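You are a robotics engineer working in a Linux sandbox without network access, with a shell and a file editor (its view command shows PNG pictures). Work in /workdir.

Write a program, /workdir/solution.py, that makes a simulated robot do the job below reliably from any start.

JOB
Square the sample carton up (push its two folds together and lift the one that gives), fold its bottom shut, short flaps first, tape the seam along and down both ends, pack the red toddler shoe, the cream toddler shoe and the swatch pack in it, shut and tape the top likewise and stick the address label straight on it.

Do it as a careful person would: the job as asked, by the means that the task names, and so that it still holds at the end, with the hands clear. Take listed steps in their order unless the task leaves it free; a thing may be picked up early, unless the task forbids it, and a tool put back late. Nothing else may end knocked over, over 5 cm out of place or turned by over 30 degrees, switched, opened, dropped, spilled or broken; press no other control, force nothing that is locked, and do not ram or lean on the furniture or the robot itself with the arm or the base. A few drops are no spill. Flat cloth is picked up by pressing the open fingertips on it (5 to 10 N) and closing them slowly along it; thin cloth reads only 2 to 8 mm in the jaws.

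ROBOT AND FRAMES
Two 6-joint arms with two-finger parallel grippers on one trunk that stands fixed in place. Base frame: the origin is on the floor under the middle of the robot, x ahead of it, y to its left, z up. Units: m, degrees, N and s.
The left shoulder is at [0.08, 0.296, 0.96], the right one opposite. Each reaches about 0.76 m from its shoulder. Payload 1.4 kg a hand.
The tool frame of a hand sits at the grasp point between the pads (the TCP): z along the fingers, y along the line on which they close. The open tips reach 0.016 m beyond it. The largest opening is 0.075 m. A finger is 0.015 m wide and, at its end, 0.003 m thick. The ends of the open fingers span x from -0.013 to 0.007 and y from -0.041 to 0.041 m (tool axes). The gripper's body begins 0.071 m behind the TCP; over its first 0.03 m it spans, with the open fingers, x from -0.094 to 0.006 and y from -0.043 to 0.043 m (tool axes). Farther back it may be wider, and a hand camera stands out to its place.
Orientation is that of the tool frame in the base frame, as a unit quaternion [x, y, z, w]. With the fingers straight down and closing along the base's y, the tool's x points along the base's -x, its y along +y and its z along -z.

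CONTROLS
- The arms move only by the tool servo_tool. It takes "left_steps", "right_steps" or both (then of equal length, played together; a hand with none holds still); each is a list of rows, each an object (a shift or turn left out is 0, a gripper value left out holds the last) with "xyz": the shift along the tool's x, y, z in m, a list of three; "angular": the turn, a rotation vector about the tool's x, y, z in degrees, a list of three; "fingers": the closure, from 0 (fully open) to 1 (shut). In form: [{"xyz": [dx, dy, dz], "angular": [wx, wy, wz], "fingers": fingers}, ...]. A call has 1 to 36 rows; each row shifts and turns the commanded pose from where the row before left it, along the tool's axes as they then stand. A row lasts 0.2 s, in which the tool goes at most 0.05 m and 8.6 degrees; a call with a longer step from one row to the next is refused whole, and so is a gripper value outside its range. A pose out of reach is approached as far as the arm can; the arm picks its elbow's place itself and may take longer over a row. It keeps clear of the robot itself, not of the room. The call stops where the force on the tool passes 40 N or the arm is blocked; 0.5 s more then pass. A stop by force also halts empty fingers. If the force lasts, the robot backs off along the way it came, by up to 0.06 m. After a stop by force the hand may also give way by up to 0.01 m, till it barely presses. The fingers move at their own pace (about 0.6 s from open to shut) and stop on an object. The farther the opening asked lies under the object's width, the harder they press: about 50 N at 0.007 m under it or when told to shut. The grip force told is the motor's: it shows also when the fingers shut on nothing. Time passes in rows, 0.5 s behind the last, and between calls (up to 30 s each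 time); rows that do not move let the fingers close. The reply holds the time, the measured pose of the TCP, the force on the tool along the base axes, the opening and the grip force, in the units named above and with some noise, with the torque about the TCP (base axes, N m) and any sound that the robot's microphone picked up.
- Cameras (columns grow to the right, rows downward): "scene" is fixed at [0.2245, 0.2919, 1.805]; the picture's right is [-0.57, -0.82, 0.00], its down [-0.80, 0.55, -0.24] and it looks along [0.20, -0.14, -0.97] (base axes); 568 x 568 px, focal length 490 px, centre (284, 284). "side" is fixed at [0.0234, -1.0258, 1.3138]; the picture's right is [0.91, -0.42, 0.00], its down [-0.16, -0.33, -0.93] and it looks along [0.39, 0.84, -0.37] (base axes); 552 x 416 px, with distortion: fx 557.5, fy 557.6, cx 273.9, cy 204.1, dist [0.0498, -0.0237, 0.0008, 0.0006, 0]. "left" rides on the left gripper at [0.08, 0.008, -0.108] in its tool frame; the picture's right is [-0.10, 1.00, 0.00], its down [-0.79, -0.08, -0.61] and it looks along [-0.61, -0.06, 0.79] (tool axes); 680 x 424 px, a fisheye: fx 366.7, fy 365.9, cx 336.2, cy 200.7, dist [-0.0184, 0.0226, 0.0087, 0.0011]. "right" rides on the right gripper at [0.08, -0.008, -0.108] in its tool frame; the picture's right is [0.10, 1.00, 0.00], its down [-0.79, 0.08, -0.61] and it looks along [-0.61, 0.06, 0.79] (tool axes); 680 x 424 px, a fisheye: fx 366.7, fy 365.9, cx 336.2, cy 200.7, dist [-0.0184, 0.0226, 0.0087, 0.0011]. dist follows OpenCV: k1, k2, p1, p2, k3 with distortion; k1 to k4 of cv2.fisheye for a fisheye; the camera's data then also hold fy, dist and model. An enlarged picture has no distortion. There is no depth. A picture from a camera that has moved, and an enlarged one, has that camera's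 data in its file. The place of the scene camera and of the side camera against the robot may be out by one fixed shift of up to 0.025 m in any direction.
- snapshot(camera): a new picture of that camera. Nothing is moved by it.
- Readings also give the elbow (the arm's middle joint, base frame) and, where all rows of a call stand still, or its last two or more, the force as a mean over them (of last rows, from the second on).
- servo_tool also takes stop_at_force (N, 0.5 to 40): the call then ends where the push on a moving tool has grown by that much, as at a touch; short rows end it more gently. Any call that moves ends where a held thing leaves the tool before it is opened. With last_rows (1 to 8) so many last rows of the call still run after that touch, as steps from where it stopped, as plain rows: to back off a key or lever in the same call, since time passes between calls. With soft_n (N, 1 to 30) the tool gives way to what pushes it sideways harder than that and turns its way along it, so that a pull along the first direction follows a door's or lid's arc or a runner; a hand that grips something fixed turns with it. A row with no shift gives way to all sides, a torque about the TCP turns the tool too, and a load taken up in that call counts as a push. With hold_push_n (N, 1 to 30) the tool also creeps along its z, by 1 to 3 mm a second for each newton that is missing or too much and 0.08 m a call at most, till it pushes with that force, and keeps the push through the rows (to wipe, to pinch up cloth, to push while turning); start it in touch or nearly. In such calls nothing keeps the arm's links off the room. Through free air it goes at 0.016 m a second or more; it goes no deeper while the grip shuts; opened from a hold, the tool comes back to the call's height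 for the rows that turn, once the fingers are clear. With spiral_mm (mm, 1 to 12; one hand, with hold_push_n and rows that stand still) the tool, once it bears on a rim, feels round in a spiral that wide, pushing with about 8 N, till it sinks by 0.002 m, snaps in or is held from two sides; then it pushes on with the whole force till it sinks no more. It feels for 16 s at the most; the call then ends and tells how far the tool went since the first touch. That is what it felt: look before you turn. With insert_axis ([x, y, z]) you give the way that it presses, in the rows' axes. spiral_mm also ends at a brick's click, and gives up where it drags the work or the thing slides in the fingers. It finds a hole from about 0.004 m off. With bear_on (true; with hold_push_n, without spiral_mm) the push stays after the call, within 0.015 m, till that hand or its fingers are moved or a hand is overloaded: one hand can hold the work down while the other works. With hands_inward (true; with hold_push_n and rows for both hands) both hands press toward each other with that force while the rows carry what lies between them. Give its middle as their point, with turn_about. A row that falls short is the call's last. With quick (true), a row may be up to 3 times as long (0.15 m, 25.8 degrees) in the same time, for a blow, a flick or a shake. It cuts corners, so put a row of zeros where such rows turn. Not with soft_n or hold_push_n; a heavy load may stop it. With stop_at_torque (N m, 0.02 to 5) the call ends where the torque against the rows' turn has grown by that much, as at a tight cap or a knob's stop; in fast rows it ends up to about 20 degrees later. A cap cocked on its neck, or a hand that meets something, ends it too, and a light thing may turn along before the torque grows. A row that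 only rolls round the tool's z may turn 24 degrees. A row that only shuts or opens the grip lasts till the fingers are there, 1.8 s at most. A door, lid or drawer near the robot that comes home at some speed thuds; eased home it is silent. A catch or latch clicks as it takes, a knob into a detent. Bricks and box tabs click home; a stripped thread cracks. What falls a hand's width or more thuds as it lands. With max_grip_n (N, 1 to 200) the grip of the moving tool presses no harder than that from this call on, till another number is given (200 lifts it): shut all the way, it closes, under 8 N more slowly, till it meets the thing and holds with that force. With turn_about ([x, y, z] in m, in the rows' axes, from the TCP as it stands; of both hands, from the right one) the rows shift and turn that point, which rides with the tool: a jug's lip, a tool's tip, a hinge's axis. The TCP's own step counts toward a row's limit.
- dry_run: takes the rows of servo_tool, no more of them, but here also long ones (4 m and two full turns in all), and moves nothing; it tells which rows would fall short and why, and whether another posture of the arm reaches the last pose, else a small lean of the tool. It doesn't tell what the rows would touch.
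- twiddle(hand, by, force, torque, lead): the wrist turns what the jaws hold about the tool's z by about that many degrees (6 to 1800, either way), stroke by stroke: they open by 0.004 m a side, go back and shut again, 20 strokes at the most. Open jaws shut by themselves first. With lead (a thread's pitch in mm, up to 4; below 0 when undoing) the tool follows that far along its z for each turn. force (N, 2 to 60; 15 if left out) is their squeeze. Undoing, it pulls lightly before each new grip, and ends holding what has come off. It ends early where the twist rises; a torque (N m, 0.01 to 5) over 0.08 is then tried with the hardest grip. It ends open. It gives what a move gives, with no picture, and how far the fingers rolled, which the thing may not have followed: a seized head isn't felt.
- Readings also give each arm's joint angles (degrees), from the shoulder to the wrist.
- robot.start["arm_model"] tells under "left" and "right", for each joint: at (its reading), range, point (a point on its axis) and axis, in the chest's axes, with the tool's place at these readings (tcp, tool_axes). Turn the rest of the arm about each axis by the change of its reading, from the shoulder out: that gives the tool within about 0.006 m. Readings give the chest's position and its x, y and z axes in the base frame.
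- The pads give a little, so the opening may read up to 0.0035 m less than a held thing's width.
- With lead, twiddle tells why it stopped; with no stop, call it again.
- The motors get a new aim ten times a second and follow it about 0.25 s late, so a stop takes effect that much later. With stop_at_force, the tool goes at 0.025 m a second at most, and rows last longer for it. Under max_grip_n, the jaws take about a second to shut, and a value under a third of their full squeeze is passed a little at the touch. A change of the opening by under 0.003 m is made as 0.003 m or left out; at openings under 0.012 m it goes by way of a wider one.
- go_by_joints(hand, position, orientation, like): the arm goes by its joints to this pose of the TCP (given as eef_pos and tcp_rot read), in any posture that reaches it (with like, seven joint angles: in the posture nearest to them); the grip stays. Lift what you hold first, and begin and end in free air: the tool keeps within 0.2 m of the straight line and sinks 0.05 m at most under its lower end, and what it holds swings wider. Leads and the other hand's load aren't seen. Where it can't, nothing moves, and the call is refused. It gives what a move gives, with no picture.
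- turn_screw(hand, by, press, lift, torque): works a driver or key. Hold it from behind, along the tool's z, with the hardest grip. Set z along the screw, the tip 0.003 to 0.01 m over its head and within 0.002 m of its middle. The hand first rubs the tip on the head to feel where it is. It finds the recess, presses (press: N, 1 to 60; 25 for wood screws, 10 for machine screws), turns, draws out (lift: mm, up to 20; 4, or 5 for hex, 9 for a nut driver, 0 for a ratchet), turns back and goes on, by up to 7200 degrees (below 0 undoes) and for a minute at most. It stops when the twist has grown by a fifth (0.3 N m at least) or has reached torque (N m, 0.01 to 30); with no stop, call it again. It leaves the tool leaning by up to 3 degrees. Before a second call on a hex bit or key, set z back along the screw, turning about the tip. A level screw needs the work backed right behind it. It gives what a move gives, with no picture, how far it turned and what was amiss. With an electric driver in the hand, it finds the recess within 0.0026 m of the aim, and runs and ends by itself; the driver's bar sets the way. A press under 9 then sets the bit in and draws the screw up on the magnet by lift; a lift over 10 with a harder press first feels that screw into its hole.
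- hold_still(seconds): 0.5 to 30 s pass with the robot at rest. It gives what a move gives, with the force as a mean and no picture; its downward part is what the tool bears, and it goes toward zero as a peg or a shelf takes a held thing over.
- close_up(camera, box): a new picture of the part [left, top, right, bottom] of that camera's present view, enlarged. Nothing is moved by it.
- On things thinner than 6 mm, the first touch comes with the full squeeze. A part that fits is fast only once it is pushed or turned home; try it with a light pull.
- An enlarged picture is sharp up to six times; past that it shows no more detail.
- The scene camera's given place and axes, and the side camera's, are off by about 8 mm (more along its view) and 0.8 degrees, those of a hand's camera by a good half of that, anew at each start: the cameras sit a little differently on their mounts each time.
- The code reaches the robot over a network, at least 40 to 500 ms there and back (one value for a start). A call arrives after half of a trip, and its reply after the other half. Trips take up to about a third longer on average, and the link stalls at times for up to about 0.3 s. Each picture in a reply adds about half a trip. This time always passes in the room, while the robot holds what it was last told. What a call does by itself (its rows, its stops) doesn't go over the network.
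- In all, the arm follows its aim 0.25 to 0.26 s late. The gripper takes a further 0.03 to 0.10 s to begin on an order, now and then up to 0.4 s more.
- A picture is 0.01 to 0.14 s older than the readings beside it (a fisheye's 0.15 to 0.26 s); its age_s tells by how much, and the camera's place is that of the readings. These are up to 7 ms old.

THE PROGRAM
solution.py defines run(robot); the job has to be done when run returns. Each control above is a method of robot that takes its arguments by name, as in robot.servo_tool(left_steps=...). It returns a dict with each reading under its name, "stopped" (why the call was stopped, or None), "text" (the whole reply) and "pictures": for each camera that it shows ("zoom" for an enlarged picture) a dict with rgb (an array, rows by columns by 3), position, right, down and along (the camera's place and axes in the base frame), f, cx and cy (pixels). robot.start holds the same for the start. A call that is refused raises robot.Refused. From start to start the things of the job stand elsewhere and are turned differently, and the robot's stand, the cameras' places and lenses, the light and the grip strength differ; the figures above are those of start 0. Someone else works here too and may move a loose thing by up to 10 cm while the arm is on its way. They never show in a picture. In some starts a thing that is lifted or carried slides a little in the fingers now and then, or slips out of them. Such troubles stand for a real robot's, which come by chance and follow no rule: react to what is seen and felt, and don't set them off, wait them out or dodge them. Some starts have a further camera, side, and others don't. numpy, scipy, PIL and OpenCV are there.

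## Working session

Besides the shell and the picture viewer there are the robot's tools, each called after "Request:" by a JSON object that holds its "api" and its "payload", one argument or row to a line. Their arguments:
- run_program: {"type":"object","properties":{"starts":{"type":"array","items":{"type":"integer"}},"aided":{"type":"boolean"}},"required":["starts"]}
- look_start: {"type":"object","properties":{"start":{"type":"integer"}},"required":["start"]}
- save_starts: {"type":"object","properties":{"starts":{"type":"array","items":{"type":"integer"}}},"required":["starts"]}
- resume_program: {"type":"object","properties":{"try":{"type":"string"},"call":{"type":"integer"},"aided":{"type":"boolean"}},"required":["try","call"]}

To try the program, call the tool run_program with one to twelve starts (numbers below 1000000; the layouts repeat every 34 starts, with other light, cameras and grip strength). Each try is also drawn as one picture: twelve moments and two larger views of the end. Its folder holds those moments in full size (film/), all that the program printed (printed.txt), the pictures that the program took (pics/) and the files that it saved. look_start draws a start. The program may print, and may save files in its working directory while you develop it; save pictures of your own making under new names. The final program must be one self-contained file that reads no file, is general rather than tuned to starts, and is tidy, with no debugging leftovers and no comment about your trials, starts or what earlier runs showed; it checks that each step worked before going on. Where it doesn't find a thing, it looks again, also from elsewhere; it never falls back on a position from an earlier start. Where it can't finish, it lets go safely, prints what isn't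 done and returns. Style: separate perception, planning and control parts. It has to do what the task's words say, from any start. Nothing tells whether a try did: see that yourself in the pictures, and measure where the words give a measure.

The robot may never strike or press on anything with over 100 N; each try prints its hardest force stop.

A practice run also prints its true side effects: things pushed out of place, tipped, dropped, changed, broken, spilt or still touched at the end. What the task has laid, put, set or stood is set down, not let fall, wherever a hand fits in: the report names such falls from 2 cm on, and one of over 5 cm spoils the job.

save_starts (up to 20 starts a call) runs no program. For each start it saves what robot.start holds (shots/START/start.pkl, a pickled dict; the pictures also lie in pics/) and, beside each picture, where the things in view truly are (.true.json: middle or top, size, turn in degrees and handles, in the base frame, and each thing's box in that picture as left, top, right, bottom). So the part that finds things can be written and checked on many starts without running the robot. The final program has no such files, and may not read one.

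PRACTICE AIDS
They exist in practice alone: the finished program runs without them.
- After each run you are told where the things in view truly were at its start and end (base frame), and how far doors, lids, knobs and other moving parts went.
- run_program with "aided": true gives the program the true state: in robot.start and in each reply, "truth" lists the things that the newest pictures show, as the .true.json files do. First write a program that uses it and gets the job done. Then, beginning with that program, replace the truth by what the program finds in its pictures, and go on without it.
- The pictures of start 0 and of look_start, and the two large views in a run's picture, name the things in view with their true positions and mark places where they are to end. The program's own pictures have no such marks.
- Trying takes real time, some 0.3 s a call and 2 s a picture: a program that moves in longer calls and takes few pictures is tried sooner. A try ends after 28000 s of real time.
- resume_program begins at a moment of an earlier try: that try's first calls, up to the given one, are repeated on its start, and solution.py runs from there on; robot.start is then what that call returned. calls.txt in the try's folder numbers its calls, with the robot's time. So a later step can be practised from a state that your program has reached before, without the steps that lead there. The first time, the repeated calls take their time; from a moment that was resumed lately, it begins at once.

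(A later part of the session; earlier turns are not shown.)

View /workdir/pics/a.png

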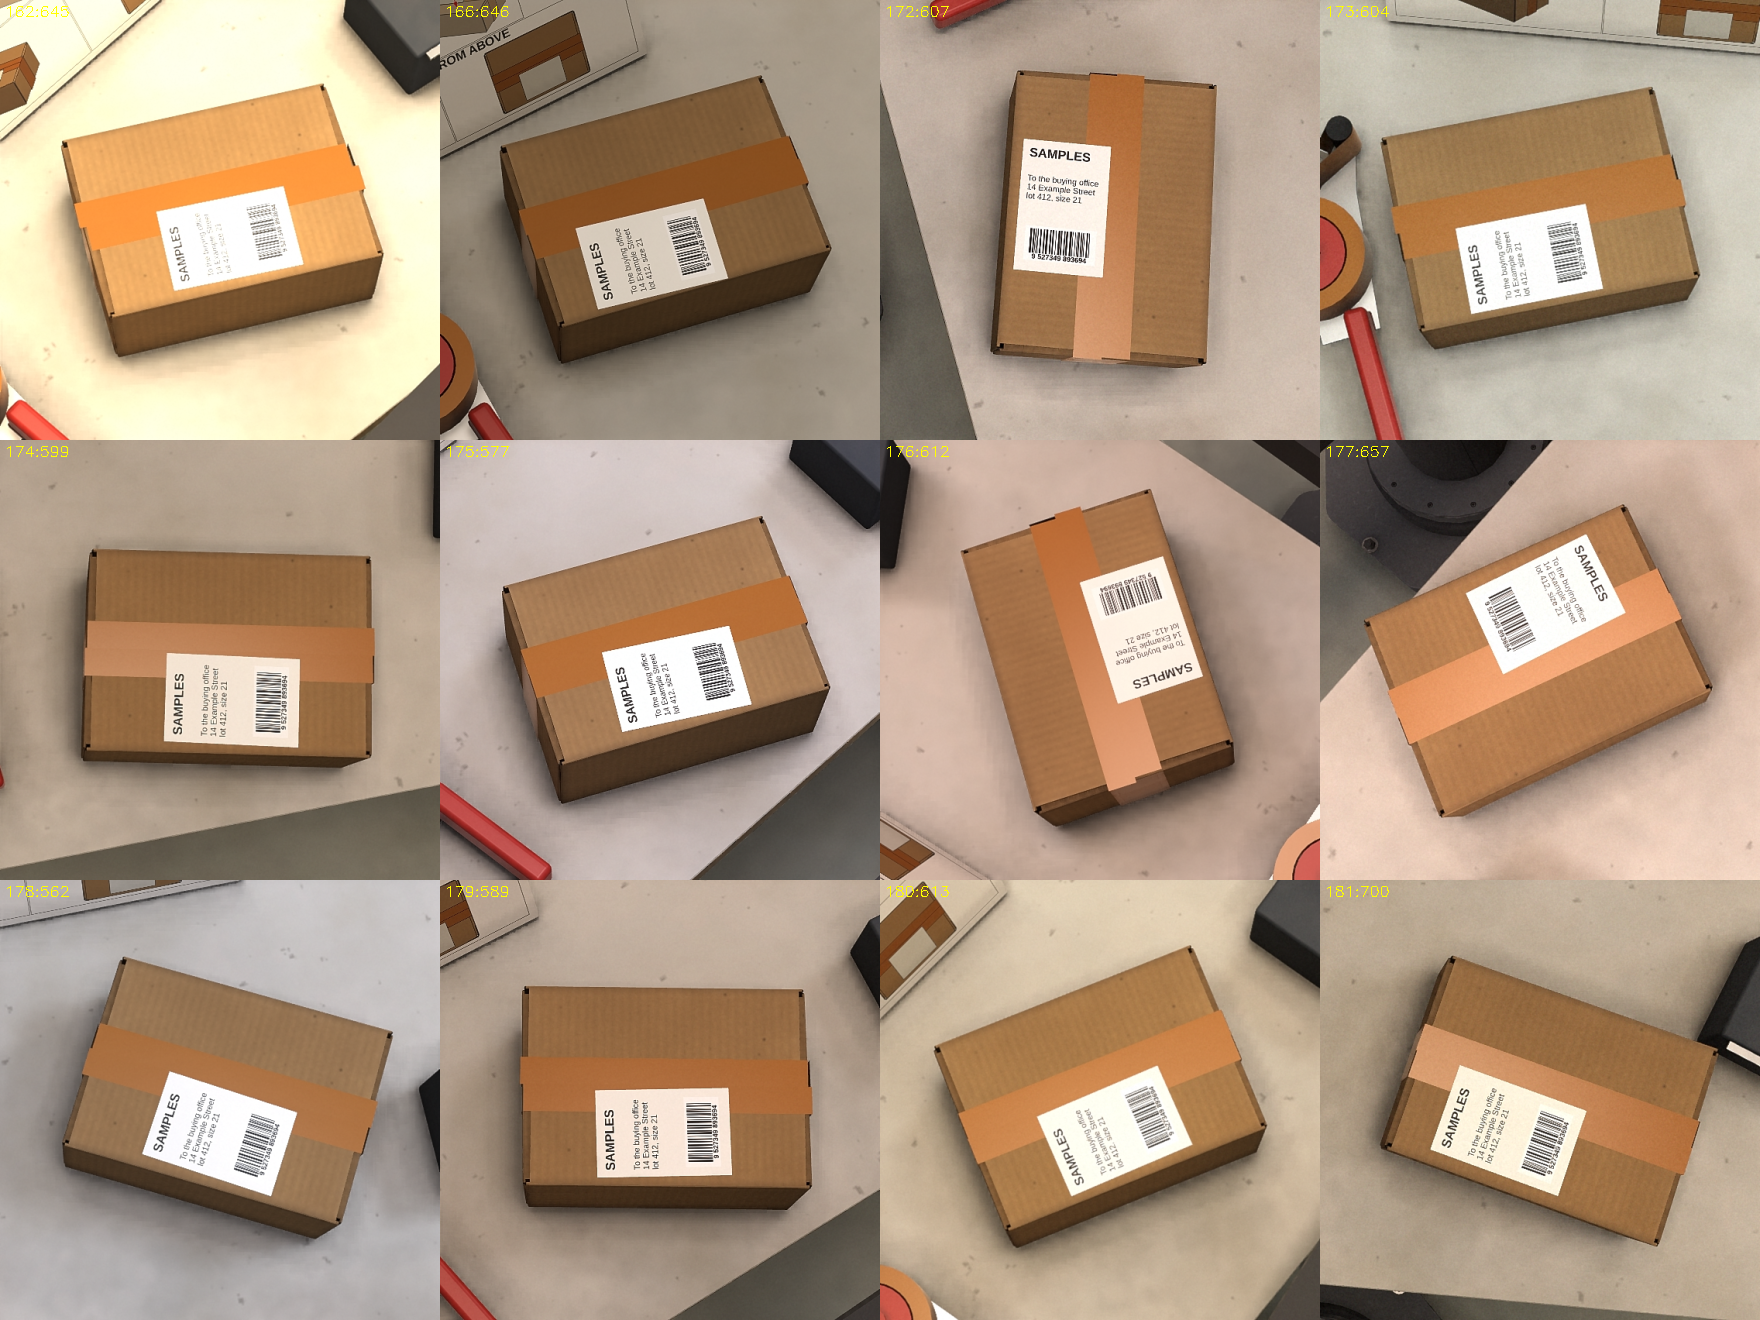

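```bash
cd /workdir && cat src/e_job.py | sed -n 330,640p
```

```text
        self.arms.grip(hand, opening)
        self.held = None

    def release(self, phases):
        """Opens the fingers and takes the hand back the way that it came for a thing."""
        (hand,) = phases['grasp']
        way = (phases['reach'][hand] + phases['grasp'][hand])[::-1]
        self.open_hand(hand, way[0].opening)
        self.arms.move({hand: way[1:]}, step=0.02)

    def put_back(self):
        hand, phases = self.held.hand, self.held.phases
        self.come({hand: phases['lift'][hand][::-1]})
        self.arms.work({hand: [replace(phases['grasp'][hand][-1], opening=0)]}, 0.006)
        self.release(phases)

    # --- Moving the carton ---

    def handle(self, stroke):
        """Plays a stroke that needs no feeling, and looks at what came of it."""
        come, *work, go = stroke.phases.values()
        self.come(come)
        self.hoped = [stroke.result]
        for paths in work:
            self.arms.work(paths)
        self.arms.move(go, step=0.02)
        self.see_carton(stroke.result, self.carton)

    def drag(self, stroke):
        """Slides the flat carton; the hands lead by as much as its friction holds them back."""
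        def led(hand, aim):
            """No hand is sent much lower than it has got, for the carton may lie on something."""
            return aim.shifted(lead[hand] + UP * max(arms.point(hand)[2] - 0.015 - aim.point[2], 0))

        arms, lead, flat = self.arms, {hand: ZERO for hand in SIDE}, stroke.result
        self.come(stroke.phases['come'])
        self.hoped = [flat] if isinstance(self.carton, FlatCarton) else [flat.opened(40), flat.opened(20), flat]
        for aims in zip(*stroke.phases['pull'].values()):
            arms.work({hand: [led(hand, aim)] for hand, aim in zip(SIDE, aims)}, 0.007)
            for hand, aim in zip(SIDE, aims):
                lead[hand] = at_height(lead[hand] + 0.7 * (aim.point - arms.point(hand)), 0).clip(-0.045, 0.045)
        rise = stroke.phases['go']['left'][0].point - stroke.phases['pull']['left'][-1].point
        arms.work({hand: [arms.where(hand), arms.where(hand).shifted(rise)] for hand in SIDE})
        self.carton = self.hoped[0]
        self.stand_aside()
        self.see_carton(*self.hoped)

    @retried
    def shift(self, goal):
        """Brings the carton as close to the goal as the hands can."""
        def distance(carton):
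            carton = carton.flattened() if flat else carton
            return math.hypot((goal.heading - carton.heading) / 7, np.linalg.norm((goal.centre - carton.centre)[:2]) / 0.016)

        flat = isinstance(goal, FlatCarton)
        for _ in range(7):
            if distance(self.carton) < 1:
                return
            stroke = (plan_drag if flat else plan_shift)(self.carton, self.bench, goal)
            if distance(stroke.result) > distance(self.carton) - 0.5:
                return
            (self.drag if flat else self.handle)(stroke)

    def turn_round(self):
        heading = self.carton.heading + 180
        for liked in (self.carton.centre, self.station.centre, self.station.centre - AHEAD * 0.04):
            self.shift(replace(self.carton, centre=turning_spot(liked, self.bench), heading=heading))
            if abs(self.carton.heading - heading) < 60:
                self.carton = self.carton.moved(0, 0, -180)
                return
        raise Trouble('the carton does not turn round')

    @retried
    def stand_up(self):
        arms = self.arms
        beside_gun = np.array([0.4, self.bench.things['gun'].centre[1] - 0.25, TABLE])
        self.station = plan_tape(Carton(beside_gun, -85, SHUT), self.bench, movable=True).place
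        if isinstance(self.carton, FlatCarton) or self.carton.lying:
            self.square()
            stroke = feasible(plan_stand(self.carton, self.bench, self.station), 3)
            phases, (hand,) = stroke.phases, stroke.phases['come']
            self.stand_aside(of_hand(hand, 'right', 'left'))
            self.hoped = [stroke.result, replace(self.carton, shear=-40)]
            self.come(phases['come'])
            if arms.lag(hand)[2] < -0.008:
                raise Trouble('a finger rests on the flap')
            arms.move(phases['grasp'], step=0.01)
            arms.settle(hand)
            arms.work(phases['hook'], 0.008)
            arms.grip(hand, 0, 25)
            if arms.opening(hand) < 0.0015:
                arms.move({hand: (phases['come'][hand] + phases['grasp'][hand])[::-1]})
                raise Trouble('the fingers missed the flap')
            arms.work(phases['swing'])
            arms.grip(hand, 0.03)
            arms.work(phases['set'], 0.006)
            arms.move(phases['go'], step=0.015)
            self.see_carton(*self.hoped, self.carton)
        if isinstance(self.carton, FlatCarton) or self.carton.lying:
            raise Trouble('the carton did not stand up')

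    @retried
    def tip(self, lying):
        if self.carton.lying != lying:
            self.handle(self.ready(partial(plan_tip, goal=self.station)))
        if self.carton.lying != lying:
            raise Trouble('the carton did not turn over')

    # --- Folding ---

    @retried
    def square(self):
        arms = self.arms
        if isinstance(self.carton, Carton) and abs(self.carton.shear) < 15:
            return
        stroke = self.ready(plan_square)
        phases, along = stroke.phases, self.carton.along
        felt = {hand: ZERO for hand in SIDE}
        self.hoped = [stroke.result] + [replace(stroke.result, shear=shear) for shear in (-45, -65)]

        def work(paths, step=0.012, effort=1):
            arms.work({hand: [aim.shifted(felt[hand], push=aim.push * effort) for aim in path] for hand, path in paths.items()}, step)

        def closing():
            """How much the hands still lack of their way toward each other."""
            return (arms.lag('left') - arms.lag('right')) @ along

        if isinstance(self.carton, FlatCarton):
            self.come(phases['come'])
            work(phases['touch'], 0.005)
            if any(arms.lag(hand)[2] < -0.015 for hand in SIDE):
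                raise Trouble('a fingertip does not get down beside its fold')
            work(phases['close'], 0.005)
            felt = {hand: -along * (arms.lag(hand) @ along) - UP * arms.lag(hand)[2].clip(-0.005, 0.005) for hand in SIDE}
            if abs((felt['left'] - felt['right']) @ along) > 0.022:
                raise Trouble('the fingertips missed the folds')
            work(phases['lift'], 0.005)
            lifted = closing()
            if lifted < -0.04:
                raise Trouble('the fingertips lost the folds')
            work(phases['press'])
            work(phases['raise'])
            for effort in (1, 1.4, 1.9):
                work({hand: path[-1:] for hand, path in phases['raise'].items()}, effort=effort)
                if -0.045 < closing() < lifted + 0.0055 - 0.009 * (effort - 1):
                    break
            else:
                work({hand: [replace(path[-1], push=path[-1].push * share) for share in (1, 0)] for hand, path in phases['close'].items()})
                raise Trouble('the fold did not give')
            work(phases['open'], effort=effort)
            work(phases['regrip'])
        else:
            self.come({hand: [path[-1].shifted(UP * up) for up in (0.1, 0.003)] for hand, path in phases['regrip'].items()})
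        for name in ('erect', 'bear', 'yield', 'overbend'):
            work(phases[name], 0.02 if name == 'yield' else 0.012)
        arms.wait(14)
        work(phases['ease'])
        arms.move(phases['go'])
        self.see_carton(*self.hoped, self.carton)
        if isinstance(self.carton, FlatCarton) or abs(self.carton.shear) > 15:
            raise Trouble('the carton is not square')

    def push_flaps(self, name, paths):
        (self.come if name.startswith('come') else self.arms.work)(paths)
        if any(np.linalg.norm(self.arms.lag(hand)) > (0.015 if name in ('come', 'hold') else 0.028) for hand in paths):
            raise Trouble('a flap does not go down')

    def hope_for_flaps(self, short, near, far):
        """After a mishap, either long flap may or may not have been folded."""
        outcomes = itertools.product(*({old, new} for old, new in zip(self.carton.upper[1:], (near, far))))
        self.hoped = [replace(self.carton, upper=(short, *long)) for long in outcomes]

    def fold(self, stroke):
        """Folds flaps and keeps them down for a while, so that they spring back less."""
        arms = self.arms
        *work, (_, ease), (_, go) = stroke.phases.items()
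        self.hope_for_flaps(*stroke.result.upper)
        for phase in work:
            self.push_flaps(*phase)
        arms.wait(14)
        arms.work(ease)
        arms.move(go, step=0.02)
        self.see_carton(stroke.result)

    @retried
    def fold_short_flaps(self, bend):
        """Both at once; after a mishap, one at a time."""
        backings = SIDE if self.mishaps else [None]
        if self.carton.upper == self.carton.lower == OPEN:
            self.handle(plan_bend(self.carton, self.bench))
        for backing in backings:
            self.fold(self.ready(partial(plan_short_flaps, bend=bend, backing=backing)))

    def straddle(self):
        """Folds one long flap after the other. The first draws the carton along, so it is looked at again in between."""
        stroke = self.ready(plan_straddle)
        phases = stroke.phases
        self.hope_for_flaps(*SPRUNG)
        for name in ('come', 'hold', 'work', 'leave'):
            self.push_flaps(name, phases.pop(name))
        drawn = replace(self.carton.moved(*-0.014 * self.carton.across[:2]), upper=(90, 0, 57))
        self.stand_aside('right', swing=30)
        self.carton = find_carton(self.look(drawn.middle, 0.25), drawn, least=0.8, most_hidden=0.45) or drawn
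        carry(phases, set(phases) - {'yield'}, stroke.place, self.carton)
        self.fold(Stroke(phases, result=replace(self.carton, upper=SPRUNG)))

    @retried
    def fold_long_flaps(self):
        """Till both stay so far down that a hand from above will shut them."""
        short, *long = self.carton.upper
        if self.mishaps or any(long):
            long = self.long_flap_angles()
            self.see_carton(replace(self.carton, upper=(short, *long)))
        if min(long) > FLAP_DOWN:
            return
        if max(long) > FLAP_BEGUN:
            self.fold(self.ready(plan_second_flap))
        elif short < 85 or self.mishaps:
            self.straddle()
        else:
            self.fold(self.ready(plan_long_flaps))
        if min(self.long_flap_angles()) <= FLAP_DOWN:
            raise Trouble('a long flap stands up again')

    # --- Taping ---

    def tape(self):
        """Two strips that overlap in the middle of the seam, each running down one end."""
        self.flaps_free = True
        self.tape_left_half()
        self.tidy_gun()
        self.turn_round()
        self.tape_left_half()
        self.tidy_gun()

    def tidy_gun(self):
        """Fetches a gun that has slipped on its way back. If that fails, the work can go on until the gun is needed again."""
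        try:
            if self.gun_taken:
                self.gun_at_hand()
        except GivenUp as trouble:
            print(f'The tape gun is not back in its place: {trouble}.')
            self.let_go()

    @retried
    def gun_at_hand(self):
        """Finds the gun. Where someone else has put it is its new home; one that has fallen is first brought back."""
        for _ in range(6):
            self.stand_aside('left', swing=95 if self.gun_taken else 55)
            gun = self.see_thing('gun')
            if not gun.cant and not self.gun_taken or gun.is_like(self.gun_home):
                break
            for name, known in self.bench.things.items():
                self.bench.things[name] = FINDERS[name](self.look(known.centre, 0.25)) or known
            stroke = self.ready(partial(plan_fetch_gun, home=self.gun_home))
            if stroke.result.is_like(gun):
                break
            self.fetch_gun(stroke)
        else:
            raise Trouble('the gun does not lie right')
        self.gun_taken = False
        if np.linalg.norm((gun.centre - self.gun_home.centre)[:2]) > 0.028:
            self.gun_home = gun

    def fetch_gun(self, stroke):
        """The fingers go down as far as they can, for the gun may have fallen on something."""
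        arms, phases = self.arms, stroke.phases
        self.come(phases['reach'])
        arms.work(phases['grasp'], 0.008)
        arms.relieve('left')
        self.gun_taken = True
        self.pinch('gun', phases)
        self.lift(Held('gun', 'left', phases, stroke.load), phases['lift'])
        self.travel({'left': phases['over']['left'][0]})
        arms.work(phases['lay'], 0.008)
        opened, *away = phases['go']['left']
        self.open_hand('left', opened.opening)
        self.bench.things['gun'] = stroke.result
        arms.work({'left': away})

    @retried
    def tape_left_half(self):
        trim = self.roller_trim
        if not self.strip_laid:
            if self.mishaps and self.flaps_free:
                self.fold_long_flaps()
            self.gun_at_hand()
            self.use_gun()
        laid, self.strip_laid = self.strip_laid, False
        end, *seam = taped(self.look(self.carton.middle, 0.2), self.carton, self.carton.top)[:6]
        if not end or not all(seam):
            trim.farther = min(trim.farther + 0.005 * (not end), 0.012)
            trim.sways += not all(seam) or trim.farther > 0.007
            raise Trouble('the tape does not cover the seam')
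        self.carton = replace(self.carton, upper=SHUT, shear=0.0)
        if not laid:
            raise Trouble('the tape does not run down the end')

    def use_gun(self):
        """The right hand holds the flaps shut while the left takes the gun, lays a strip and puts the gun back."""
        arms = self.arms
        stroke = self.ready(plan_tape)
        phases, (tilt, make_phases) = stroke.phases, stroke.result
        self.come(phases['come'])
        arms.work(phases['hold'], 0.006)
        if arms.lag('right')[2] < -0.014:
            raise Trouble('the flaps do not shut')
        self.hoped, self.carton = [self.carton], replace(self.carton, upper=SHUT, shear=0.0)
        self.grasp('gun', phases, widest=0.028)
        self.bench.things['gun'], self.gun_taken = self.gun_home, True
        self.lift(Held('gun', 'left', gun_phases(self.gun_home, tilt), stroke.load), phases['lift'])
```

```bash
cd /workdir && cat src/e_job.py | sed -n 640,1000p
```

```text
        self.lift(Held('gun', 'left', gun_phases(self.gun_home, tilt), stroke.load), phases['lift'])
        trim = self.roller_trim
        for _ in range(0 if self.strip_laid else 3):
            self.come(make_phases(tilt)['over'])
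            middle, axes = Hold.at(Gun.GRIP, tilt).pose(*arms.pose('left'))
            droop, slide = find_held_gun(self.look(middle + axes @ Gun.ROLL, 0.11), middle, axes)
            tilt += 0.8 * droop
            rips = self.lay_strip(make_phases(tilt), self.carton.across * trim.aside - slide)
            if rips is None:
                trim.higher -= 0.009
            elif rips < 2:
                trim.sways += 1
            elif rips == 2:
                trim.higher += 0.006
            else:
                self.strip_laid = True
                break
        self.put_back()
        self.gun_taken = False
        arms.work(phases['release'], 0.008)
        self.see_carton(self.carton, *self.hoped)

    def lay_strip(self, phases, offset):
        """Runs the roller along the seam and down the end.

        Tells how often tape was heard to unroll on the way down, or None if the roller met the end too high and ran back over it.
        """
        arms, trim, out, across = self.arms, self.roller_trim, -self.carton.along, self.carton.across
        lead, rise, heard = 0.0, 0.0, ''

        def roll(paths, shift=ZERO):
            nonlocal lead, heard
            arms.work({**paths, 'left': [aim.shifted(offset + shift + across * lead + UP * rise) for aim in paths['left']]}, 0.006, 3)
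            lead, heard = np.clip(0.4 * lead + 0.6 * arms.lag('left') @ across, -0.012, 0.012), heard + arms.heard
            self.flaps_free &= 'rip' not in heard

        def rips():
            return heard[heard.find('rip'):].split('snap')[0].count('rip')

        arms.move({'left': [phases['over']['left'][-1].shifted(offset)]}, step=0.006)
        for name in ('press', 'seam', 'end'):
            roll(phases[name], out * (trim.farther + np.clip(arms.lag('left') @ out, -0.015, 0.015)) * (name == 'end'))
            if np.linalg.norm(arms.lag('left')) > 0.035:
                trim.farther -= 0.007
                raise Trouble('the roller has left the carton')
        rise = trim.higher - arms.lag('left')[2].clip(-0.012, 0.012)
        roll(phases['round'])
        heard = ''
        roll(phases['lean'])
        sunk, leg = arms.lag('left')[2], phases['leg']['left']
        overrun = np.linalg.norm(arms.lag('left')) > 0.03 and sunk < 0.015
        if overrun:
            arms.work({'left': [arms.where('left')]})
            roll(phases['round'])
        else:
            if sunk > 0.001:
                roll({'left': phases['lean']['left'][-1:]}, UP * min(sunk + 0.003, 0.012))
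            for aim in leg:
                roll({'left': [aim]})
                if arms.point('left')[2] < leg[-1].point[2] + rise - 0.006:
                    break
            if rips() == 2:
                roll({'left': [aim]}, -UP * 0.011)
        roll(phases['ease'])
        arms.work(phases['cut'], 0.015)
        arms.move(phases['go'], step=0.02)
        return None if overrun else rips()

    # --- Packing and labelling ---

    @retried
    def pack(self, name, spot):
        arms, trim, is_shoe = self.arms, self.grasp_trim, 'shoe' in name
        self.stand_aside(swing=95)
        if self.carton.hollow().distance(self.see_thing(name).centre) < 0:
            del self.bench.things[name]
            return
        plan = partial(plan_pack, name=name, spot=spot, heelward=trim.farther * is_shoe, sway=trim.aside)
        for _ in range(2):
            if not plan(self.carton, self.bench).reaches('reach', 'grasp'):
                self.draw_near(name)
        stroke = self.ready(plan)
        phases = stroke.phases
        self.stand_aside('right', swing=95)

        def near_end():
            (middle, axes), (length, _, height) = stroke.result.pose(*arms.pose('left')), self.bench.things[name].SIZE
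            return self.hand_view('left'), middle + axes @ (0.022 - length / 2, 0, -height / 2)

        try:
            self.grasp(name, phases)
        except (Missed, Stubbed) as mishap:
            trim.farther = min(trim.farther + 0.006 * isinstance(mishap, Missed), 0.012)
            trim.sways += 1
            raise
        self.lift(Held(name, 'left', phases, stroke.load), phases['lift'])
        lifted = near_end() if is_shoe else None
        self.come(phases['over'])
        if lifted and is_background([lifted, near_end()]):
            raise Trouble(f'the {name} is held too near its end')
        for aim in phases['lower']['left']:
            arms.move({'left': [aim]}, step=0.012)
            if arms.lag('left')[2] < -0.015 and arms.point('left')[2] > TABLE + 0.065:
                raise Trouble(f'the {name} does not go in')
        arms.work(phases['set'], 0.004)
        if not self.holds(name, 'left'):
            raise Trouble(f'the {name} slipped out')
        arms.grip('left', phases['go']['left'][0].opening)
        self.held, self.grasp_trim = None, Trim(GRASP_SWAYS)
        del self.bench.things[name]
        arms.work(phases['go'], 0.015)
        self.see_carton(self.carton)

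    def draw_near(self, name):
        phases = feasible(plan_draw_near(self.carton, self.bench, name)).phases
        self.come(phases['come'])
        self.arms.work(phases['work'], 0.008)
        self.stand_aside(swing=95)
        self.see_thing(name)

    def see_label(self):
        label, self.carton = find_label_on_carton(self.look(self.carton.middle, 0.2), self.carton)
        return label

    @retried
    def stick_label(self):
        arms = self.arms
        self.stand_aside(swing=95)
        if self.mishaps and self.see_label():
            return
        self.see_thing('label')
        stroke = self.ready(partial(plan_label, bite=self.label_bite))
        phases = stroke.phases
        self.stand_aside('left')
        try:
            self.grasp('label', phases)
        except Missed:
            self.label_bite -= 0.006
            raise
        self.lift(Held('label', 'right', phases, np.array([[0, 0, 0.06, 0.05]])), phases['lift'], 0.006)
        self.come(phases['over'])
        self.held.balls = NO_BALLS
        if find_label_on_feeder(self.look(self.bench.things['label'].centre, 0.22)):
            self.held, self.label_bite = None, self.label_bite + 0.005
            raise Trouble('the fingers missed the label')
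        self.lay_label_straight(phases, stroke.result)
        arms.work(phases['touch'], 0.006)
        carry(phases, ('near', 'pin', 'unpin'), stroke.place, self.carton)
        self.come(phases['near'])
        arms.work(phases['pin'], 0.006)
        arms.grip('right', 0.011)
        self.held = None
        arms.work(phases['go'], 0.006)
        arms.work(phases['unpin'])

    def lay_label_straight(self, phases, lay):
        """The label twists in the fingers as it is peeled off, so it is laid loosely, looked at, and lifted again if it lies askew."""
        for last in [False] * 4 + [True]:
            self.arms.move(phases['lay'], step=0.008)
            seen, wanted = self.see_label(), lay(self.carton)
            if last or not seen or abs(seen.heading - wanted.heading) < 1.5 and abs((seen.centre - wanted.centre) @ wanted.across) < 0.006:
                return
            self.arms.move({'right': phases['lay']['right'][::-1]}, step=0.008)
            carry(phases, ('lay', 'touch', 'go'), seen, wanted)

    @retried
    def press_label(self):
        self.stand_aside()
        label = self.see_label()
        if label:
            spot = (label.centre - self.carton.centre)[:2] @ self.carton.axes[:2, :2]
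            self.handle(self.ready(partial(plan_press_label, spot=spot)))
            self.stand_aside()
            label = self.see_label()
        if not label or abs(label.heading - self.carton.heading) > 8:
            raise GivenUp('the label does not sit straight on the carton')


def run(robot):
    job = Job(robot)
    steps = job.steps()
    for done, (_, step) in enumerate(steps):
        try:
            step()
        except (Trouble, robot.Refused) as trouble:
            with suppress(Trouble, robot.Refused):
                job.let_go()
            print(f'Stopped: {trouble}. Not done: {", ".join(name for name, _ in steps[done:])}.')
            return
    print('The carton is packed, taped and labelled.')
```

```bash
cd /workdir && cat src/b_perception.py | sed -n 1,140p; grep -n "def taped" -A32 src/b_perception.py; grep -n "def find_label_on_carton" -A45 src/b_perception.py
```

```text
# ======================================================================================================
# PERCEPTION
# ======================================================================================================

BOX_EDGES = [(a, a + bit) for a in range(8) for bit in (1, 2, 4) if not a & bit]


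class View:
    """A picture with its camera."""

    def __init__(self, picture):
        self.rgb = np.asarray(picture['rgb'], np.uint8)
        self.origin = np.array(picture['position'], float)
        self.axes = np.column_stack([picture['right'], picture['down'], picture['along']])
        self.focus = np.array([picture['f'], picture.get('fy', picture['f'])], float)
        self.middle = np.array([picture['cx'], picture['cy']], float) - 0.5
        self.fisheye = picture['dist'] if picture.get('model') == 'fisheye' else None

    def placed(self, origin, axes):
        view = copy.copy(self)
        view.origin, view.axes = origin, axes
        return view

    def project(self, points):
        local = (np.asarray(points) - self.origin) @ self.axes
        if self.fisheye is None:
            return self.middle + self.focus * local[..., :2] / local[..., 2:]
        radius = np.linalg.norm(local[..., :2], axis=-1, keepdims=True) + 1e-9
        angle = np.arctan2(radius, local[..., 2:]).clip(0, 1.4)
        angle = angle * np.polyval([*self.fisheye[::-1], 1], angle ** 2)
        return self.middle + self.focus * local[..., :2] * angle / radius

    def on_level(self, pixels, z):
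        """Where the rays through pixels of an undistorted picture meet the level z."""
        flat = (np.asarray(pixels, float) - self.middle) / self.focus
        rays = np.concatenate([flat, np.ones_like(flat[..., :1])], -1) @ self.axes.T
        return self.origin + rays * (z - self.origin[2]) / rays[..., 2:]

    def pixel_size(self, point):
        return np.linalg.norm(point - self.origin, axis=-1) / self.focus[0]

    def shows(self, pixels):
        return ((pixels > 3) & (pixels < np.array(self.rgb.shape[1::-1]) - 4)).all(-1)

    def silhouette(self, boxes):
        image = np.zeros(self.rgb.shape[:2], np.uint8)
        for box in boxes:
            points = self.project(box.corners() if self.fisheye is None else edge_points([box]))
            cv2.fillConvexPoly(image, cv2.convexHull(np.round(points * 16).astype(np.int32)), 1, shift=4)
        return image > 0


def edge_points(boxes, count=10):
    """Points along the boxes' edges, leaving out the very short ones."""
    ends = np.array([box.corners() for box in boxes])[:, BOX_EDGES].reshape(-1, 2, 3)
    ends = ends[np.linalg.norm(ends[:, 0] - ends[:, 1], axis=1) > 0.012]
    share = ((np.arange(count) + 0.5) / count)[:, None]
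    return (ends[:, :1] * (1 - share) + ends[:, 1:] * share).reshape(-1, 3)


def disc(radius):
    return cv2.getStructuringElement(cv2.MORPH_ELLIPSE, (2 * max(1, round(radius)) + 1,) * 2)


def morph(mask, operation, radius):
    return cv2.morphologyEx(mask.astype(np.uint8), operation, disc(radius)) > 0


def blobs(mask):
    """The connected parts of a mask with their holes filled, largest first."""
    contours = cv2.findContours(mask.astype(np.uint8), cv2.RETR_EXTERNAL, cv2.CHAIN_APPROX_NONE)[0]
    for contour in sorted(contours, key=cv2.contourArea, reverse=True):
        yield cv2.drawContours(np.zeros(mask.shape, np.uint8), [contour], 0, 1, -1) > 0


def filled(mask):
    contours = cv2.findContours(mask.astype(np.uint8), cv2.RETR_EXTERNAL, cv2.CHAIN_APPROX_NONE)[0]
    return cv2.drawContours(np.zeros(mask.shape, np.uint8), contours, -1, 1, -1) > 0


def hull(mask):
    corners = cv2.convexHull(np.argwhere(mask)[:, ::-1].astype(np.int32))
    return cv2.fillConvexPoly(np.zeros(mask.shape, np.uint8), corners, 1) > 0


def signed_distance(mask):
    inside, outside = (cv2.distanceTransform(part.astype(np.uint8), cv2.DIST_L2, 5) for part in (mask, ~mask))
    return np.where(mask, 0.5 - inside, outside - 0.5).clip(-1000, 1000).astype(float)


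def sample(image, pixels):
    return map_coordinates(image, np.moveaxis(pixels[..., ::-1], -1, 0), order=1, mode='nearest')


def outline_of(view, boxes):
    """Which of the boxes' edge points lie on their outline in the view."""
    pixels = view.project(edge_points(boxes))
    silhouette = filled(morph(view.silhouette(boxes), cv2.MORPH_CLOSE, 0.005 / view.pixel_size(boxes[0].centre)))
    return view.shows(pixels) & (sample(signed_distance(silhouette), pixels) > -1.3)


def table_white(view):
    """The table's colour in a view. Overexposure bleaches it; then its hue is taken from its lightly shaded parts."""
    spots = np.stack(np.meshgrid(np.arange(0.3, 0.68, 0.01), np.arange(-0.5, 0.55, 0.01), [TABLE]), -1).reshape(-1, 3)
    pixels = view.project(spots)
    columns, rows = pixels[view.shows(pixels)].astype(int).T
    colours = view.rgb[rows, columns].astype(float)
    if len(colours) < 50:
        raise Trouble('the table is not in view')
    blue = colours[:, 2]
    low, high = np.percentile(blue[blue >= 0.68 * np.percentile(blue, 98)], (45, 80))
    white = np.median(colours[(blue >= low) & (blue <= high)], axis=0)
    shaded = colours[(blue > 0.6 * white[2]) & (blue < 0.8 * white[2])]
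    if white.max() < 245 or len(shaded) < 20:
        return white
    return np.maximum(white, white[2] * np.median(shaded / shaded[:, 2:], axis=0) / (1.08, 1.04, 1))


class Look:
    """A view with its colours against the table's (how red, yellow and bright) and the part that the arms hide."""

    def __init__(self, view, white, balls=()):
        self.view = view
        self.pixel = (view.origin[2] - TABLE - 0.05) / view.focus[0]
        level = (cv2.GaussianBlur(view.rgb.astype(np.float32), (0, 0), 0.7) + 2) / (white + 2)
        self.red = np.log(level[..., 0] / level[..., 1])
        self.yellow = np.log(level[..., 1] / level[..., 2])
        self.bright = level[..., 1]
        warm = self.red + self.yellow
        self.brown = (warm > 0.27) & (self.red > 0.3 * self.yellow) & (self.red < 1.5 * self.yellow) & (self.bright > 0.045)
        self.card = self.brown & (warm < 0.85) & (self.bright > 0.2)
        self.reddish = (self.red > 0.35) & (self.yellow < 0.35 * self.red)
        self.blue = (self.yellow < -0.2) & (self.red < 0.05)
        self.dark = (self.bright < 0.45) & (np.abs(self.red) + np.abs(self.yellow) < 0.3) | (self.bright < 0.1)
        hidden = np.zeros(self.red.shape, np.uint8)
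        for ball in balls:
            centre = np.clip(view.project(ball[:3]), -1e5, 1e5).astype(int)
            cv2.circle(hidden, tuple(centre.tolist()), int((ball[3] + 0.012) / view.pixel_size(ball[:3])), 1, -1)
        self.hidden = hidden > 0
263:def taped(look, carton, z):
264-    """For each twelfth of the carton's middle line, from left to right: whether its colour differs from the card's beside it."""
265-    def colour(along, offsets):
266-        points = [carton.spot(along + step, offset, z) for step in (-0.003, 0, 0.003) for offset in offsets]
267-        return np.median([look.at(look.red, points), look.at(look.yellow, points), np.log(look.at(look.bright, points)) / 2], axis=1)
268-
269-    return [np.linalg.norm(colour(along, (-0.014, -0.008, 0.008, 0.014)) - colour(along, (-0.04, -0.034, 0.034, 0.04))) > 0.05
270-            for along in (np.arange(12) - 5.5) * LENGTH / 12]
271-
272-
273-def flap_angle(look, carton, outward):
274-    """How far the upper long flap on the side `outward` is folded, by where its free edge shows: 0 if none does, None if it is hidden."""
275-    spread = np.linspace(-0.46, 0.46, 23)[:, None] * carton.along * LENGTH
276-    contrasts = {}
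277-    for angle in range(14, 66):
278-        edge = carton.on_flap(outward, angle, FLAP)[0] + spread
279-        edge = edge[look.at(look.hidden, edge) < 0.5]
280-        if len(edge) < 12:
281-            return None
282-        sides = [look.at(look.bright, edge + outward * step) for step in (-0.002, 0.002)]
283-        contrasts[angle] = np.median(np.abs(np.log(sides[0] / sides[1])))
284-    return max(contrasts, key=contrasts.get) if max(contrasts.values()) > 0.15 else 0
285-
286-
287-def find_gun(look):
288-    """The handle is a bar of a brighter red than the shoe's; the head beside it tells which way round and which way up the gun lies."""
289-    scarlet = look.clean(look.reddish & (look.bright * np.exp(look.red) > 0.52), 0.002)
290-    red = look.clean(look.reddish & morph(scarlet, cv2.MORPH_DILATE, 0.003 / look.pixel), 0.002)
291-    for part, place, length, width in look.patches(red, TABLE + 0.035, 0.001):
292-        if 0.075 < length < 0.155 and width < 0.055 and in_reach(place, 0.9):
293-            gun = max(guns_with_handle(place, length), key=partial(head_likeness, look))
294-            x, agreement = look.fit(part, lambda x: nudged(gun, x).handle(), 3, reach=0.006)
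295-            covered = gun.cant == 180
433:def find_label_on_carton(look, carton):
434-    """The label on the shut carton, or None, and the carton, which may have been nudged."""
435-    x, agreement = look.fit(filled(look.clean(look.brown, 0.002, 0.005)), lambda x: nudged(carton, x).boxes(), 3)
436-    carton = nudged(carton, x) if agreement > 0.55 else carton
437-    height = carton.top - TABLE
438-    top = look.view.silhouette([carton.block((-LENGTH / 2, LENGTH / 2), (-WIDTH / 2 - BOARD, WIDTH / 2 + BOARD), height, height)])
439-    mask = look.clean(look.clean(top & (look.red + look.yellow < 0.18) & (look.bright > 0.5), gaps=0.004), 0.004)
440-    for _, place, *_ in look.patches(mask, carton.top + 0.002, 0.003):
441-        label = Label(place.centre, carton.heading)
442-        x, agreement = look.fit(mask, lambda x: nudged(label, x).sheet(), 3)
443-        if agreement > 0.55:
444-            return nudged(label, x), carton
445-    return None, carton
446-
447-
448-def is_background(views):
449-    """Whether a point of the tool shows the table in a hand's first view and card in its second, rather than a held thing."""
450-    first, second = (cv2.getRectSubPix(view.rgb, (15, 9), view.project(point).tolist()).mean((0, 1)) + 4 for view, point in views)
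451-    red, _, blue = second / first
452-    return first[2] > 0.5 * np.percentile(views[0][0].rgb[..., 2], 90) and blue < 0.6 and red > 1.2 * blue
453-
454-
455-def find_table_edge(look):
456-    """The table's front edge, as x = slope * y + offset: the line along which its bright top meets something darker."""
457-    lines = np.array(list(itertools.product(np.arange(-0.3, 0.3, 0.015), np.arange(0.14, 0.42, 0.004))))
458-    ys = np.arange(-0.6, 0.6, 0.02)
459-    points = (lines[:, :1] * ys + lines[:, 1:])[..., None] * AHEAD + ys[:, None] * LEFTWARD + TABLE * UP
460-    inner, outer = (look.at(look.bright, points + AHEAD * step) for step in (0.011, -0.003))
461-    return tuple(lines[(np.log(inner / outer).clip(0, 0.2) * (inner > 0.6)).mean(1).argmax()])
462-
463-
464-def find_fingertips(looks, camera):
465-    """The open fingertips in a hand's camera (placed in the tool frame): the top of what is dark in all of its looks."""
466-    fingers = morph(np.max([look.bright for look in looks], axis=0) < 0.42, cv2.MORPH_OPEN, 1)
467-    expected = camera.project(Calibration.FINGERTIPS)
468-    rows, columns = np.nonzero(np.any([part for part in itertools.islice(blobs(fingers), 2) if part[-60:].any()] or [fingers], axis=0))
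469-    tips = []
470-    for column, _ in expected:
471-        near = np.abs(columns - column) < 70
472-        if not near.any():
473-            return None
474-        end = near & (rows < rows[near].min() + 3)
475-        tips.append((columns[end].mean(), rows[near].min() - 0.5))
476-    return np.array(tips) if np.abs(tips - expected).max() < 65 else None
477-
478-
```

```bash
cd /workdir && grep -n "class Carton" -A110 src/a_geometry.py | head -170; grep -n "def find_carton" -A40 src/b_perception.py; grep -n "def plan_label" -A75 src/c_planning.py
```

```text
257:class Carton(Placed):
258-    """The squared carton; `along` runs from the left hand's end to the right hand's.
259-
260-    `upper` and `lower` hold the angles of the (short, near, far) flaps; while the carton lies, `upper` is its near end.
261-    """
262-    upper: tuple = OPEN
263-    lower: tuple = OPEN
264-    lying: bool = False
265-    shear: float = 0.0
266-
267-    @property
268-    def middle(self):
269-        if self.lying:
270-            return at_height(self.centre, TABLE + WIDTH / 2 * cos_sin(self.shear)[0] + BOARD)
271-        return at_height(self.centre, TABLE + HEIGHT / 2 + (FLAP if self.lower == OPEN else BOARD / 2))
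272-
273-    @property
274-    def balance_point(self):
275-        """The empty carton's centre of weight, which lies toward its open end."""
276-        return self.middle + (-self.across if self.lying else UP) * 0.013 * ((self.upper == OPEN) - (self.lower == OPEN))
277-
278-    @property
279-    def rim(self):
280-        """Height of the upper long flaps' creases."""
281-        return self.middle[2] + HEIGHT / 2
282-
283-    @property
284-    def top(self):
285-        return self.rim + BOARD / 2
286-
287-    def tipped(self):
288-        """The carton after a quarter turn in which its near side goes up."""
289-        if self.lying:
290-            return replace(self, lying=False)
291-        return replace(self, lying=True, upper=self.lower, lower=self.upper, shear=0.0)
292-
293-    def flattened(self):
294-        """The lying carton as it would be if it fell flat."""
295-        return FlatCarton(self.spot(WIDTH / 2 * (1 + cos_sin(self.shear)[1]), 0, TABLE), self.heading)
296-
297-    def on_flap(self, outward, angle, radius, gap=0.0):
298-        """A point over an upper flap, given the way that its wall faces, and the direction that folds the flap."""
299-        short = abs(outward @ self.along) > 0.5
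300-        c, s = cos_sin(angle)
301-        crease = at_height(self.centre + outward * (LENGTH if short else WIDTH) / 2, self.rim - BOARD * short)
302-        folding = -UP * s - outward * c
303-        return crease + (UP * c - outward * s) * radius - folding * gap, folding
304-
305-    def hollow(self):
306-        """The room between the walls and the open flaps."""
307-        return self.block((-LENGTH / 2, LENGTH / 2), (-WIDTH / 2, WIDTH / 2), 0, self.rim + FLAP - TABLE)
308-
309-    def surround(self):
310-        """Thick walls round the hollow, which no part of a hand can straddle."""
311-        hollow = self.hollow()
312-        return [replace(hollow, centre=hollow.centre + sign * way) for sign in (1, -1) for way in (self.along * LENGTH, self.across * WIDTH)]
313-
314-    def boxes(self):
315-        side, tube = (UP, -self.across) if self.lying else (self.across, UP)
316-        side = turn(tube, self.shear) @ side
317-        panels = []
318-        for kind, run, size, offset in ((0, side, WIDTH, self.along * (LENGTH + BOARD) / 2),
319-                                        (1, self.along, LENGTH, side * (WIDTH + BOARD) / 2)):
320-            crease = HEIGHT / 2 - BOARD * (1 - kind)
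321-            for sign in (1, -1):
322-                wall = self.middle + sign * offset
323-                inward = np.cross(tube, run) * (sign if kind == 0 else -sign)
324-                panels.append(Box(wall, np.column_stack([run, tube, inward]), (size / 2, crease, BOARD / 2)))
325-                for end, angles in ((tube, self.upper), (-tube, self.lower)):
326-                    c, s = cos_sin(angles[kind * (1 + (sign > 0))])
327-                    out = end * c + inward * s
328-                    panels.append(Box(wall + end * crease + out * FLAP / 2, np.column_stack([run, out, inward * c - end * s]),
329-                                      (size / 2 - 0.003, FLAP / 2, BOARD / 2)))
330-        return panels
331-
332-
333-# --- The other things ---
334-
335-@dataclass(frozen=True)
336-class Gun(Placed):
337-    """The tape gun, head first. It is canted from its proper side about its length, and its head is pitched up.
338-
339-    RESTS holds the cant and pitch in which it can come to rest; the points below are taken from its middle.
340-    """
341-    cant: float = 0.0
342-    pitch: float = 0.0
343-    RESTS = ((0, 0), (180, 0), (90, 7), (270, 22))
344-    GRIPPED, SQUEEZE = (0.015, 0.047), 200
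345-    HANDLE, GRIP, ROLL, ROLLER = np.array([[-0.0868, -0.0175, 0], [-0.056, -0.0175, -0.002], [0.036, 0.007, 0], [0.141, -0.050, 0]])
346-    ROLL_RADIUS, ROLLER_RADIUS, HALF_WIDTH = 0.0555, 0.012, 0.029
347-    WEIGHT, WEIGHT_AT = 5.4, np.array([0.02, 0, 0])
348-
349-    @property
350-    def frame(self):
351-        return self.axes @ turn(LEFTWARD, -self.pitch) @ turn(AHEAD, self.cant)
352-
353-    def point(self, of):
354-        """Where a point of it lies while its roll rests on the table."""
355-        c, s = cos_sin(self.cant)
356-        roll_height = self.HALF_WIDTH * abs(c) + self.ROLL_RADIUS * abs(s)
357-        return at_height(self.centre, TABLE + roll_height - self.frame[2] @ self.ROLL) + np.asarray(of) @ self.frame.T
358-
359-    def part(self, middle, half):
360-        return [Box(self.point(middle), self.frame, half)]
361-
362-    def wheel(self, middle, radius, half_width):
363-        centre, frame = self.point(middle), self.frame
364-        return [Box(centre, frame @ yaw(angle), (radius, 0.41 * radius, half_width)) for angle in (0, 45, 90, 135)]
365-
366-    def handle(self):
367-        return self.part(self.HANDLE, (0.0615, 0.0095, 0.014))
206:def find_carton(look, *states, least=0.62, most_hidden=0.25):
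207-    """The flat or squared carton, in that one of the states which fits best; their places need only be rough."""
208-    colour = look.card if isinstance(states[0], FlatCarton) else look.brown
209-    walled_in = look.clean(filled(look.clean(colour, gaps=0.005)), 0.02)
210-    mask = look.clean(look.clean(colour | walled_in, gaps=0.001), 0.002, 0.005)
211-    mask = np.any([part for part, *_ in look.patches(mask, TABLE, 0.003)] or [mask], axis=0)
212-    bulk = next(blobs(look.clean(next(blobs(mask), mask), 0.03)), None)
213-    if bulk is None:
214-        return None
215-
216-    def middle(image):
217-        return look.view.on_level(np.argwhere(image).mean(0)[::-1], TABLE + 0.1) if image.any() else ZERO
218-
219-    def limp(state):
220-        return isinstance(state, Carton) and state.lower == OPEN and state.upper != SHUT
221-
222-    def least_card(state):
223-        """A label may cover a part of the finished carton."""
224-        return 0.7 if isinstance(state, Carton) and state.lower == state.upper == SHUT else 0.88
225-
226-    def fit(start):
227-        def varied(x):
228-            return replace(nudged(start, x), shear=start.shear + x[3]) if limp(start) else nudged(start, x)
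229-
230-        x, agreement = look.fit(mask, lambda x: varied(x).boxes(), 3 + limp(start))
231-        covered = look.view.silhouette(varied(x).boxes())
232-        likely = (agreement > least and look.hidden[filled(covered)].mean() < most_hidden
233-                  and (mask | look.dark | look.reddish)[covered & ~look.hidden].mean() > least_card(start) and top_agrees(look, varied(x)))
234-        return agreement * likely, varied(x)
235-
236-    def centred(state):
237-        return state.moved(*(middle(bulk) - middle(filled(look.view.silhouette(state.boxes()))))[:2])
238-
239-    fits = [fit(state) for state in states]
240-    starts = [centred(state) for state in states]
241-    starts += [centred(replace(state, shear=shear)) for state in states if limp(state) for shear in (0, -25) if abs(shear - state.shear) > 12]
242-    for turned in (0, 15, -15, 35, -35, 60, -60, 90):
243-        if max(agreement for agreement, _ in fits) > (0.85 if abs(turned) < 30 else 0):
244-            break
245-        fits += [fit(start.moved(0, 0, turned)) for start in starts if abs(turned) < 40 or not (limp(start) and start.lying)]
246-    agreement, carton = max(fits, key=lambda found: found[0])
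823:def plan_label(carton, bench, bite, movable=False):
824-    """The right hand pinches `bite` of the label's free end and lays it along the near flap; the left one pins it there.
825-    A label that is pinched askew twists as it is let go. The result tells where to lay it on a carton so that it ends straight."""
826-    label = bench.things['label']
827-
828-    def build(carton, flip, skew, dip, last_dip, along, pitch, lean):
829-        lay = partial(label_on, along=along, turned=np.clip(9 * cos_sin(2 * skew)[1] ** 3, -5, 5))
830-        laid = lay(carton)
831-        pin = partial(press_aim, laid, 'left', pitch, lean, 0.0, -0.005)
832-
833-        def pinch(label, dip, back, up, opening=0.0, force=0):
834-            c, s = cos_sin(dip)
835-            way = yaw(skew) @ -label.along
836-            point = label.spot(label.HALF[0] - bite + 0.006 * abs(cos_sin(skew)[1]), 0.026 * cos_sin(skew)[1], label.centre[2] + up)
837-            return Aim(point - way * back, tool_axes(way * c - UP * s, y=UP * flip), opening, -UP * force, PINCH)
838-
839-        phases = {'reach': {'right': [pinch(label, dip, 0.028, 0.05, 0.03), pinch(label, dip, 0.03, 0, 0.03)]},
840-                  'grasp': {'right': [pinch(label, dip, 0, 0, 0.03)]},
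841-                  'lift': {'right': [pinch(label, dip, 0, up).shifted(label.along * out)
842-                                     for up, out in ((0.015, 0.01), (0.04, 0.025), (0.11, 0.02))]},
843-                  'over': {'right': [pinch(laid, dip, 0, 0.1)]},
844-                  'lay': {'right': [pinch(laid, dip, 0, 0.085), pinch(laid, dip, 0, 0.045), pinch(laid, last_dip, 0, 0.022)]},
845-                  'touch': {'right': [pinch(laid, last_dip, 0, 0.01), pinch(laid, last_dip, 0, 0.005, force=1.5)]},
846-                  'near': {'left': [pin(0.06), pin(0.025)]},
847-                  'pin': {'left': [pin(0), pin(0, 6)]},
848-                  'go': {'right': [pinch(laid, last_dip, back, up, 0.011) for back, up in ((0, 0.008), (0.035, 0.008), (0.09, 0.05))]},
849-                  'unpin': {'left': [pin(0), pin(0.04)]}}
850-        return Stroke(phases, carton.boxes() + label.boxes()[1:], 6, result=lay)
851-
852-    return cheapest(tune(partial(build, flip=flip), carton, bench, movable, ['label'], skew=skews, dip=(8, 15, 42, 2), last_dip=(20, 30, 42),
853-                         along=(-0.01, 0, 0.045), pitch=(0, 10, 30), lean=(15, 35, 45))
854-                    for flip, skews in ((1, (-90, 0, 40)), (1, (-100, -70, -30)), (-1, (-40, 60, 100))))
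855-
856-
857-def plan_press_label(carton, bench, spot, movable=False):
858-    """Two fingertips dab the label down from its middle to both ends."""
859-    def build(carton, hand, lean):
860-        dab = partial(press_aim, label_on(carton, *spot), hand, 0, lean, 0.04)
861-        return Stroke({'come': {hand: [dab(0, 0.06), dab(0, 0.025)]},
862-                       'work': {hand: [dab(along, up, force) for along in (0, -0.022, -0.045, 0.022, 0.045)
863-                                       for up, force in ((0.015, 0), (0, 0), (0, 8), (0, 8), (0, 0), (0.015, 0))]},
864-                       'go': {hand: [dab(0.045, 0.06)]}}, carton.boxes(), 6, result=carton)
865-
866-    return cheapest(tune(partial(build, hand=hand), carton, bench, movable, lean=(10, 30, 48)) for hand in SIDE)
```

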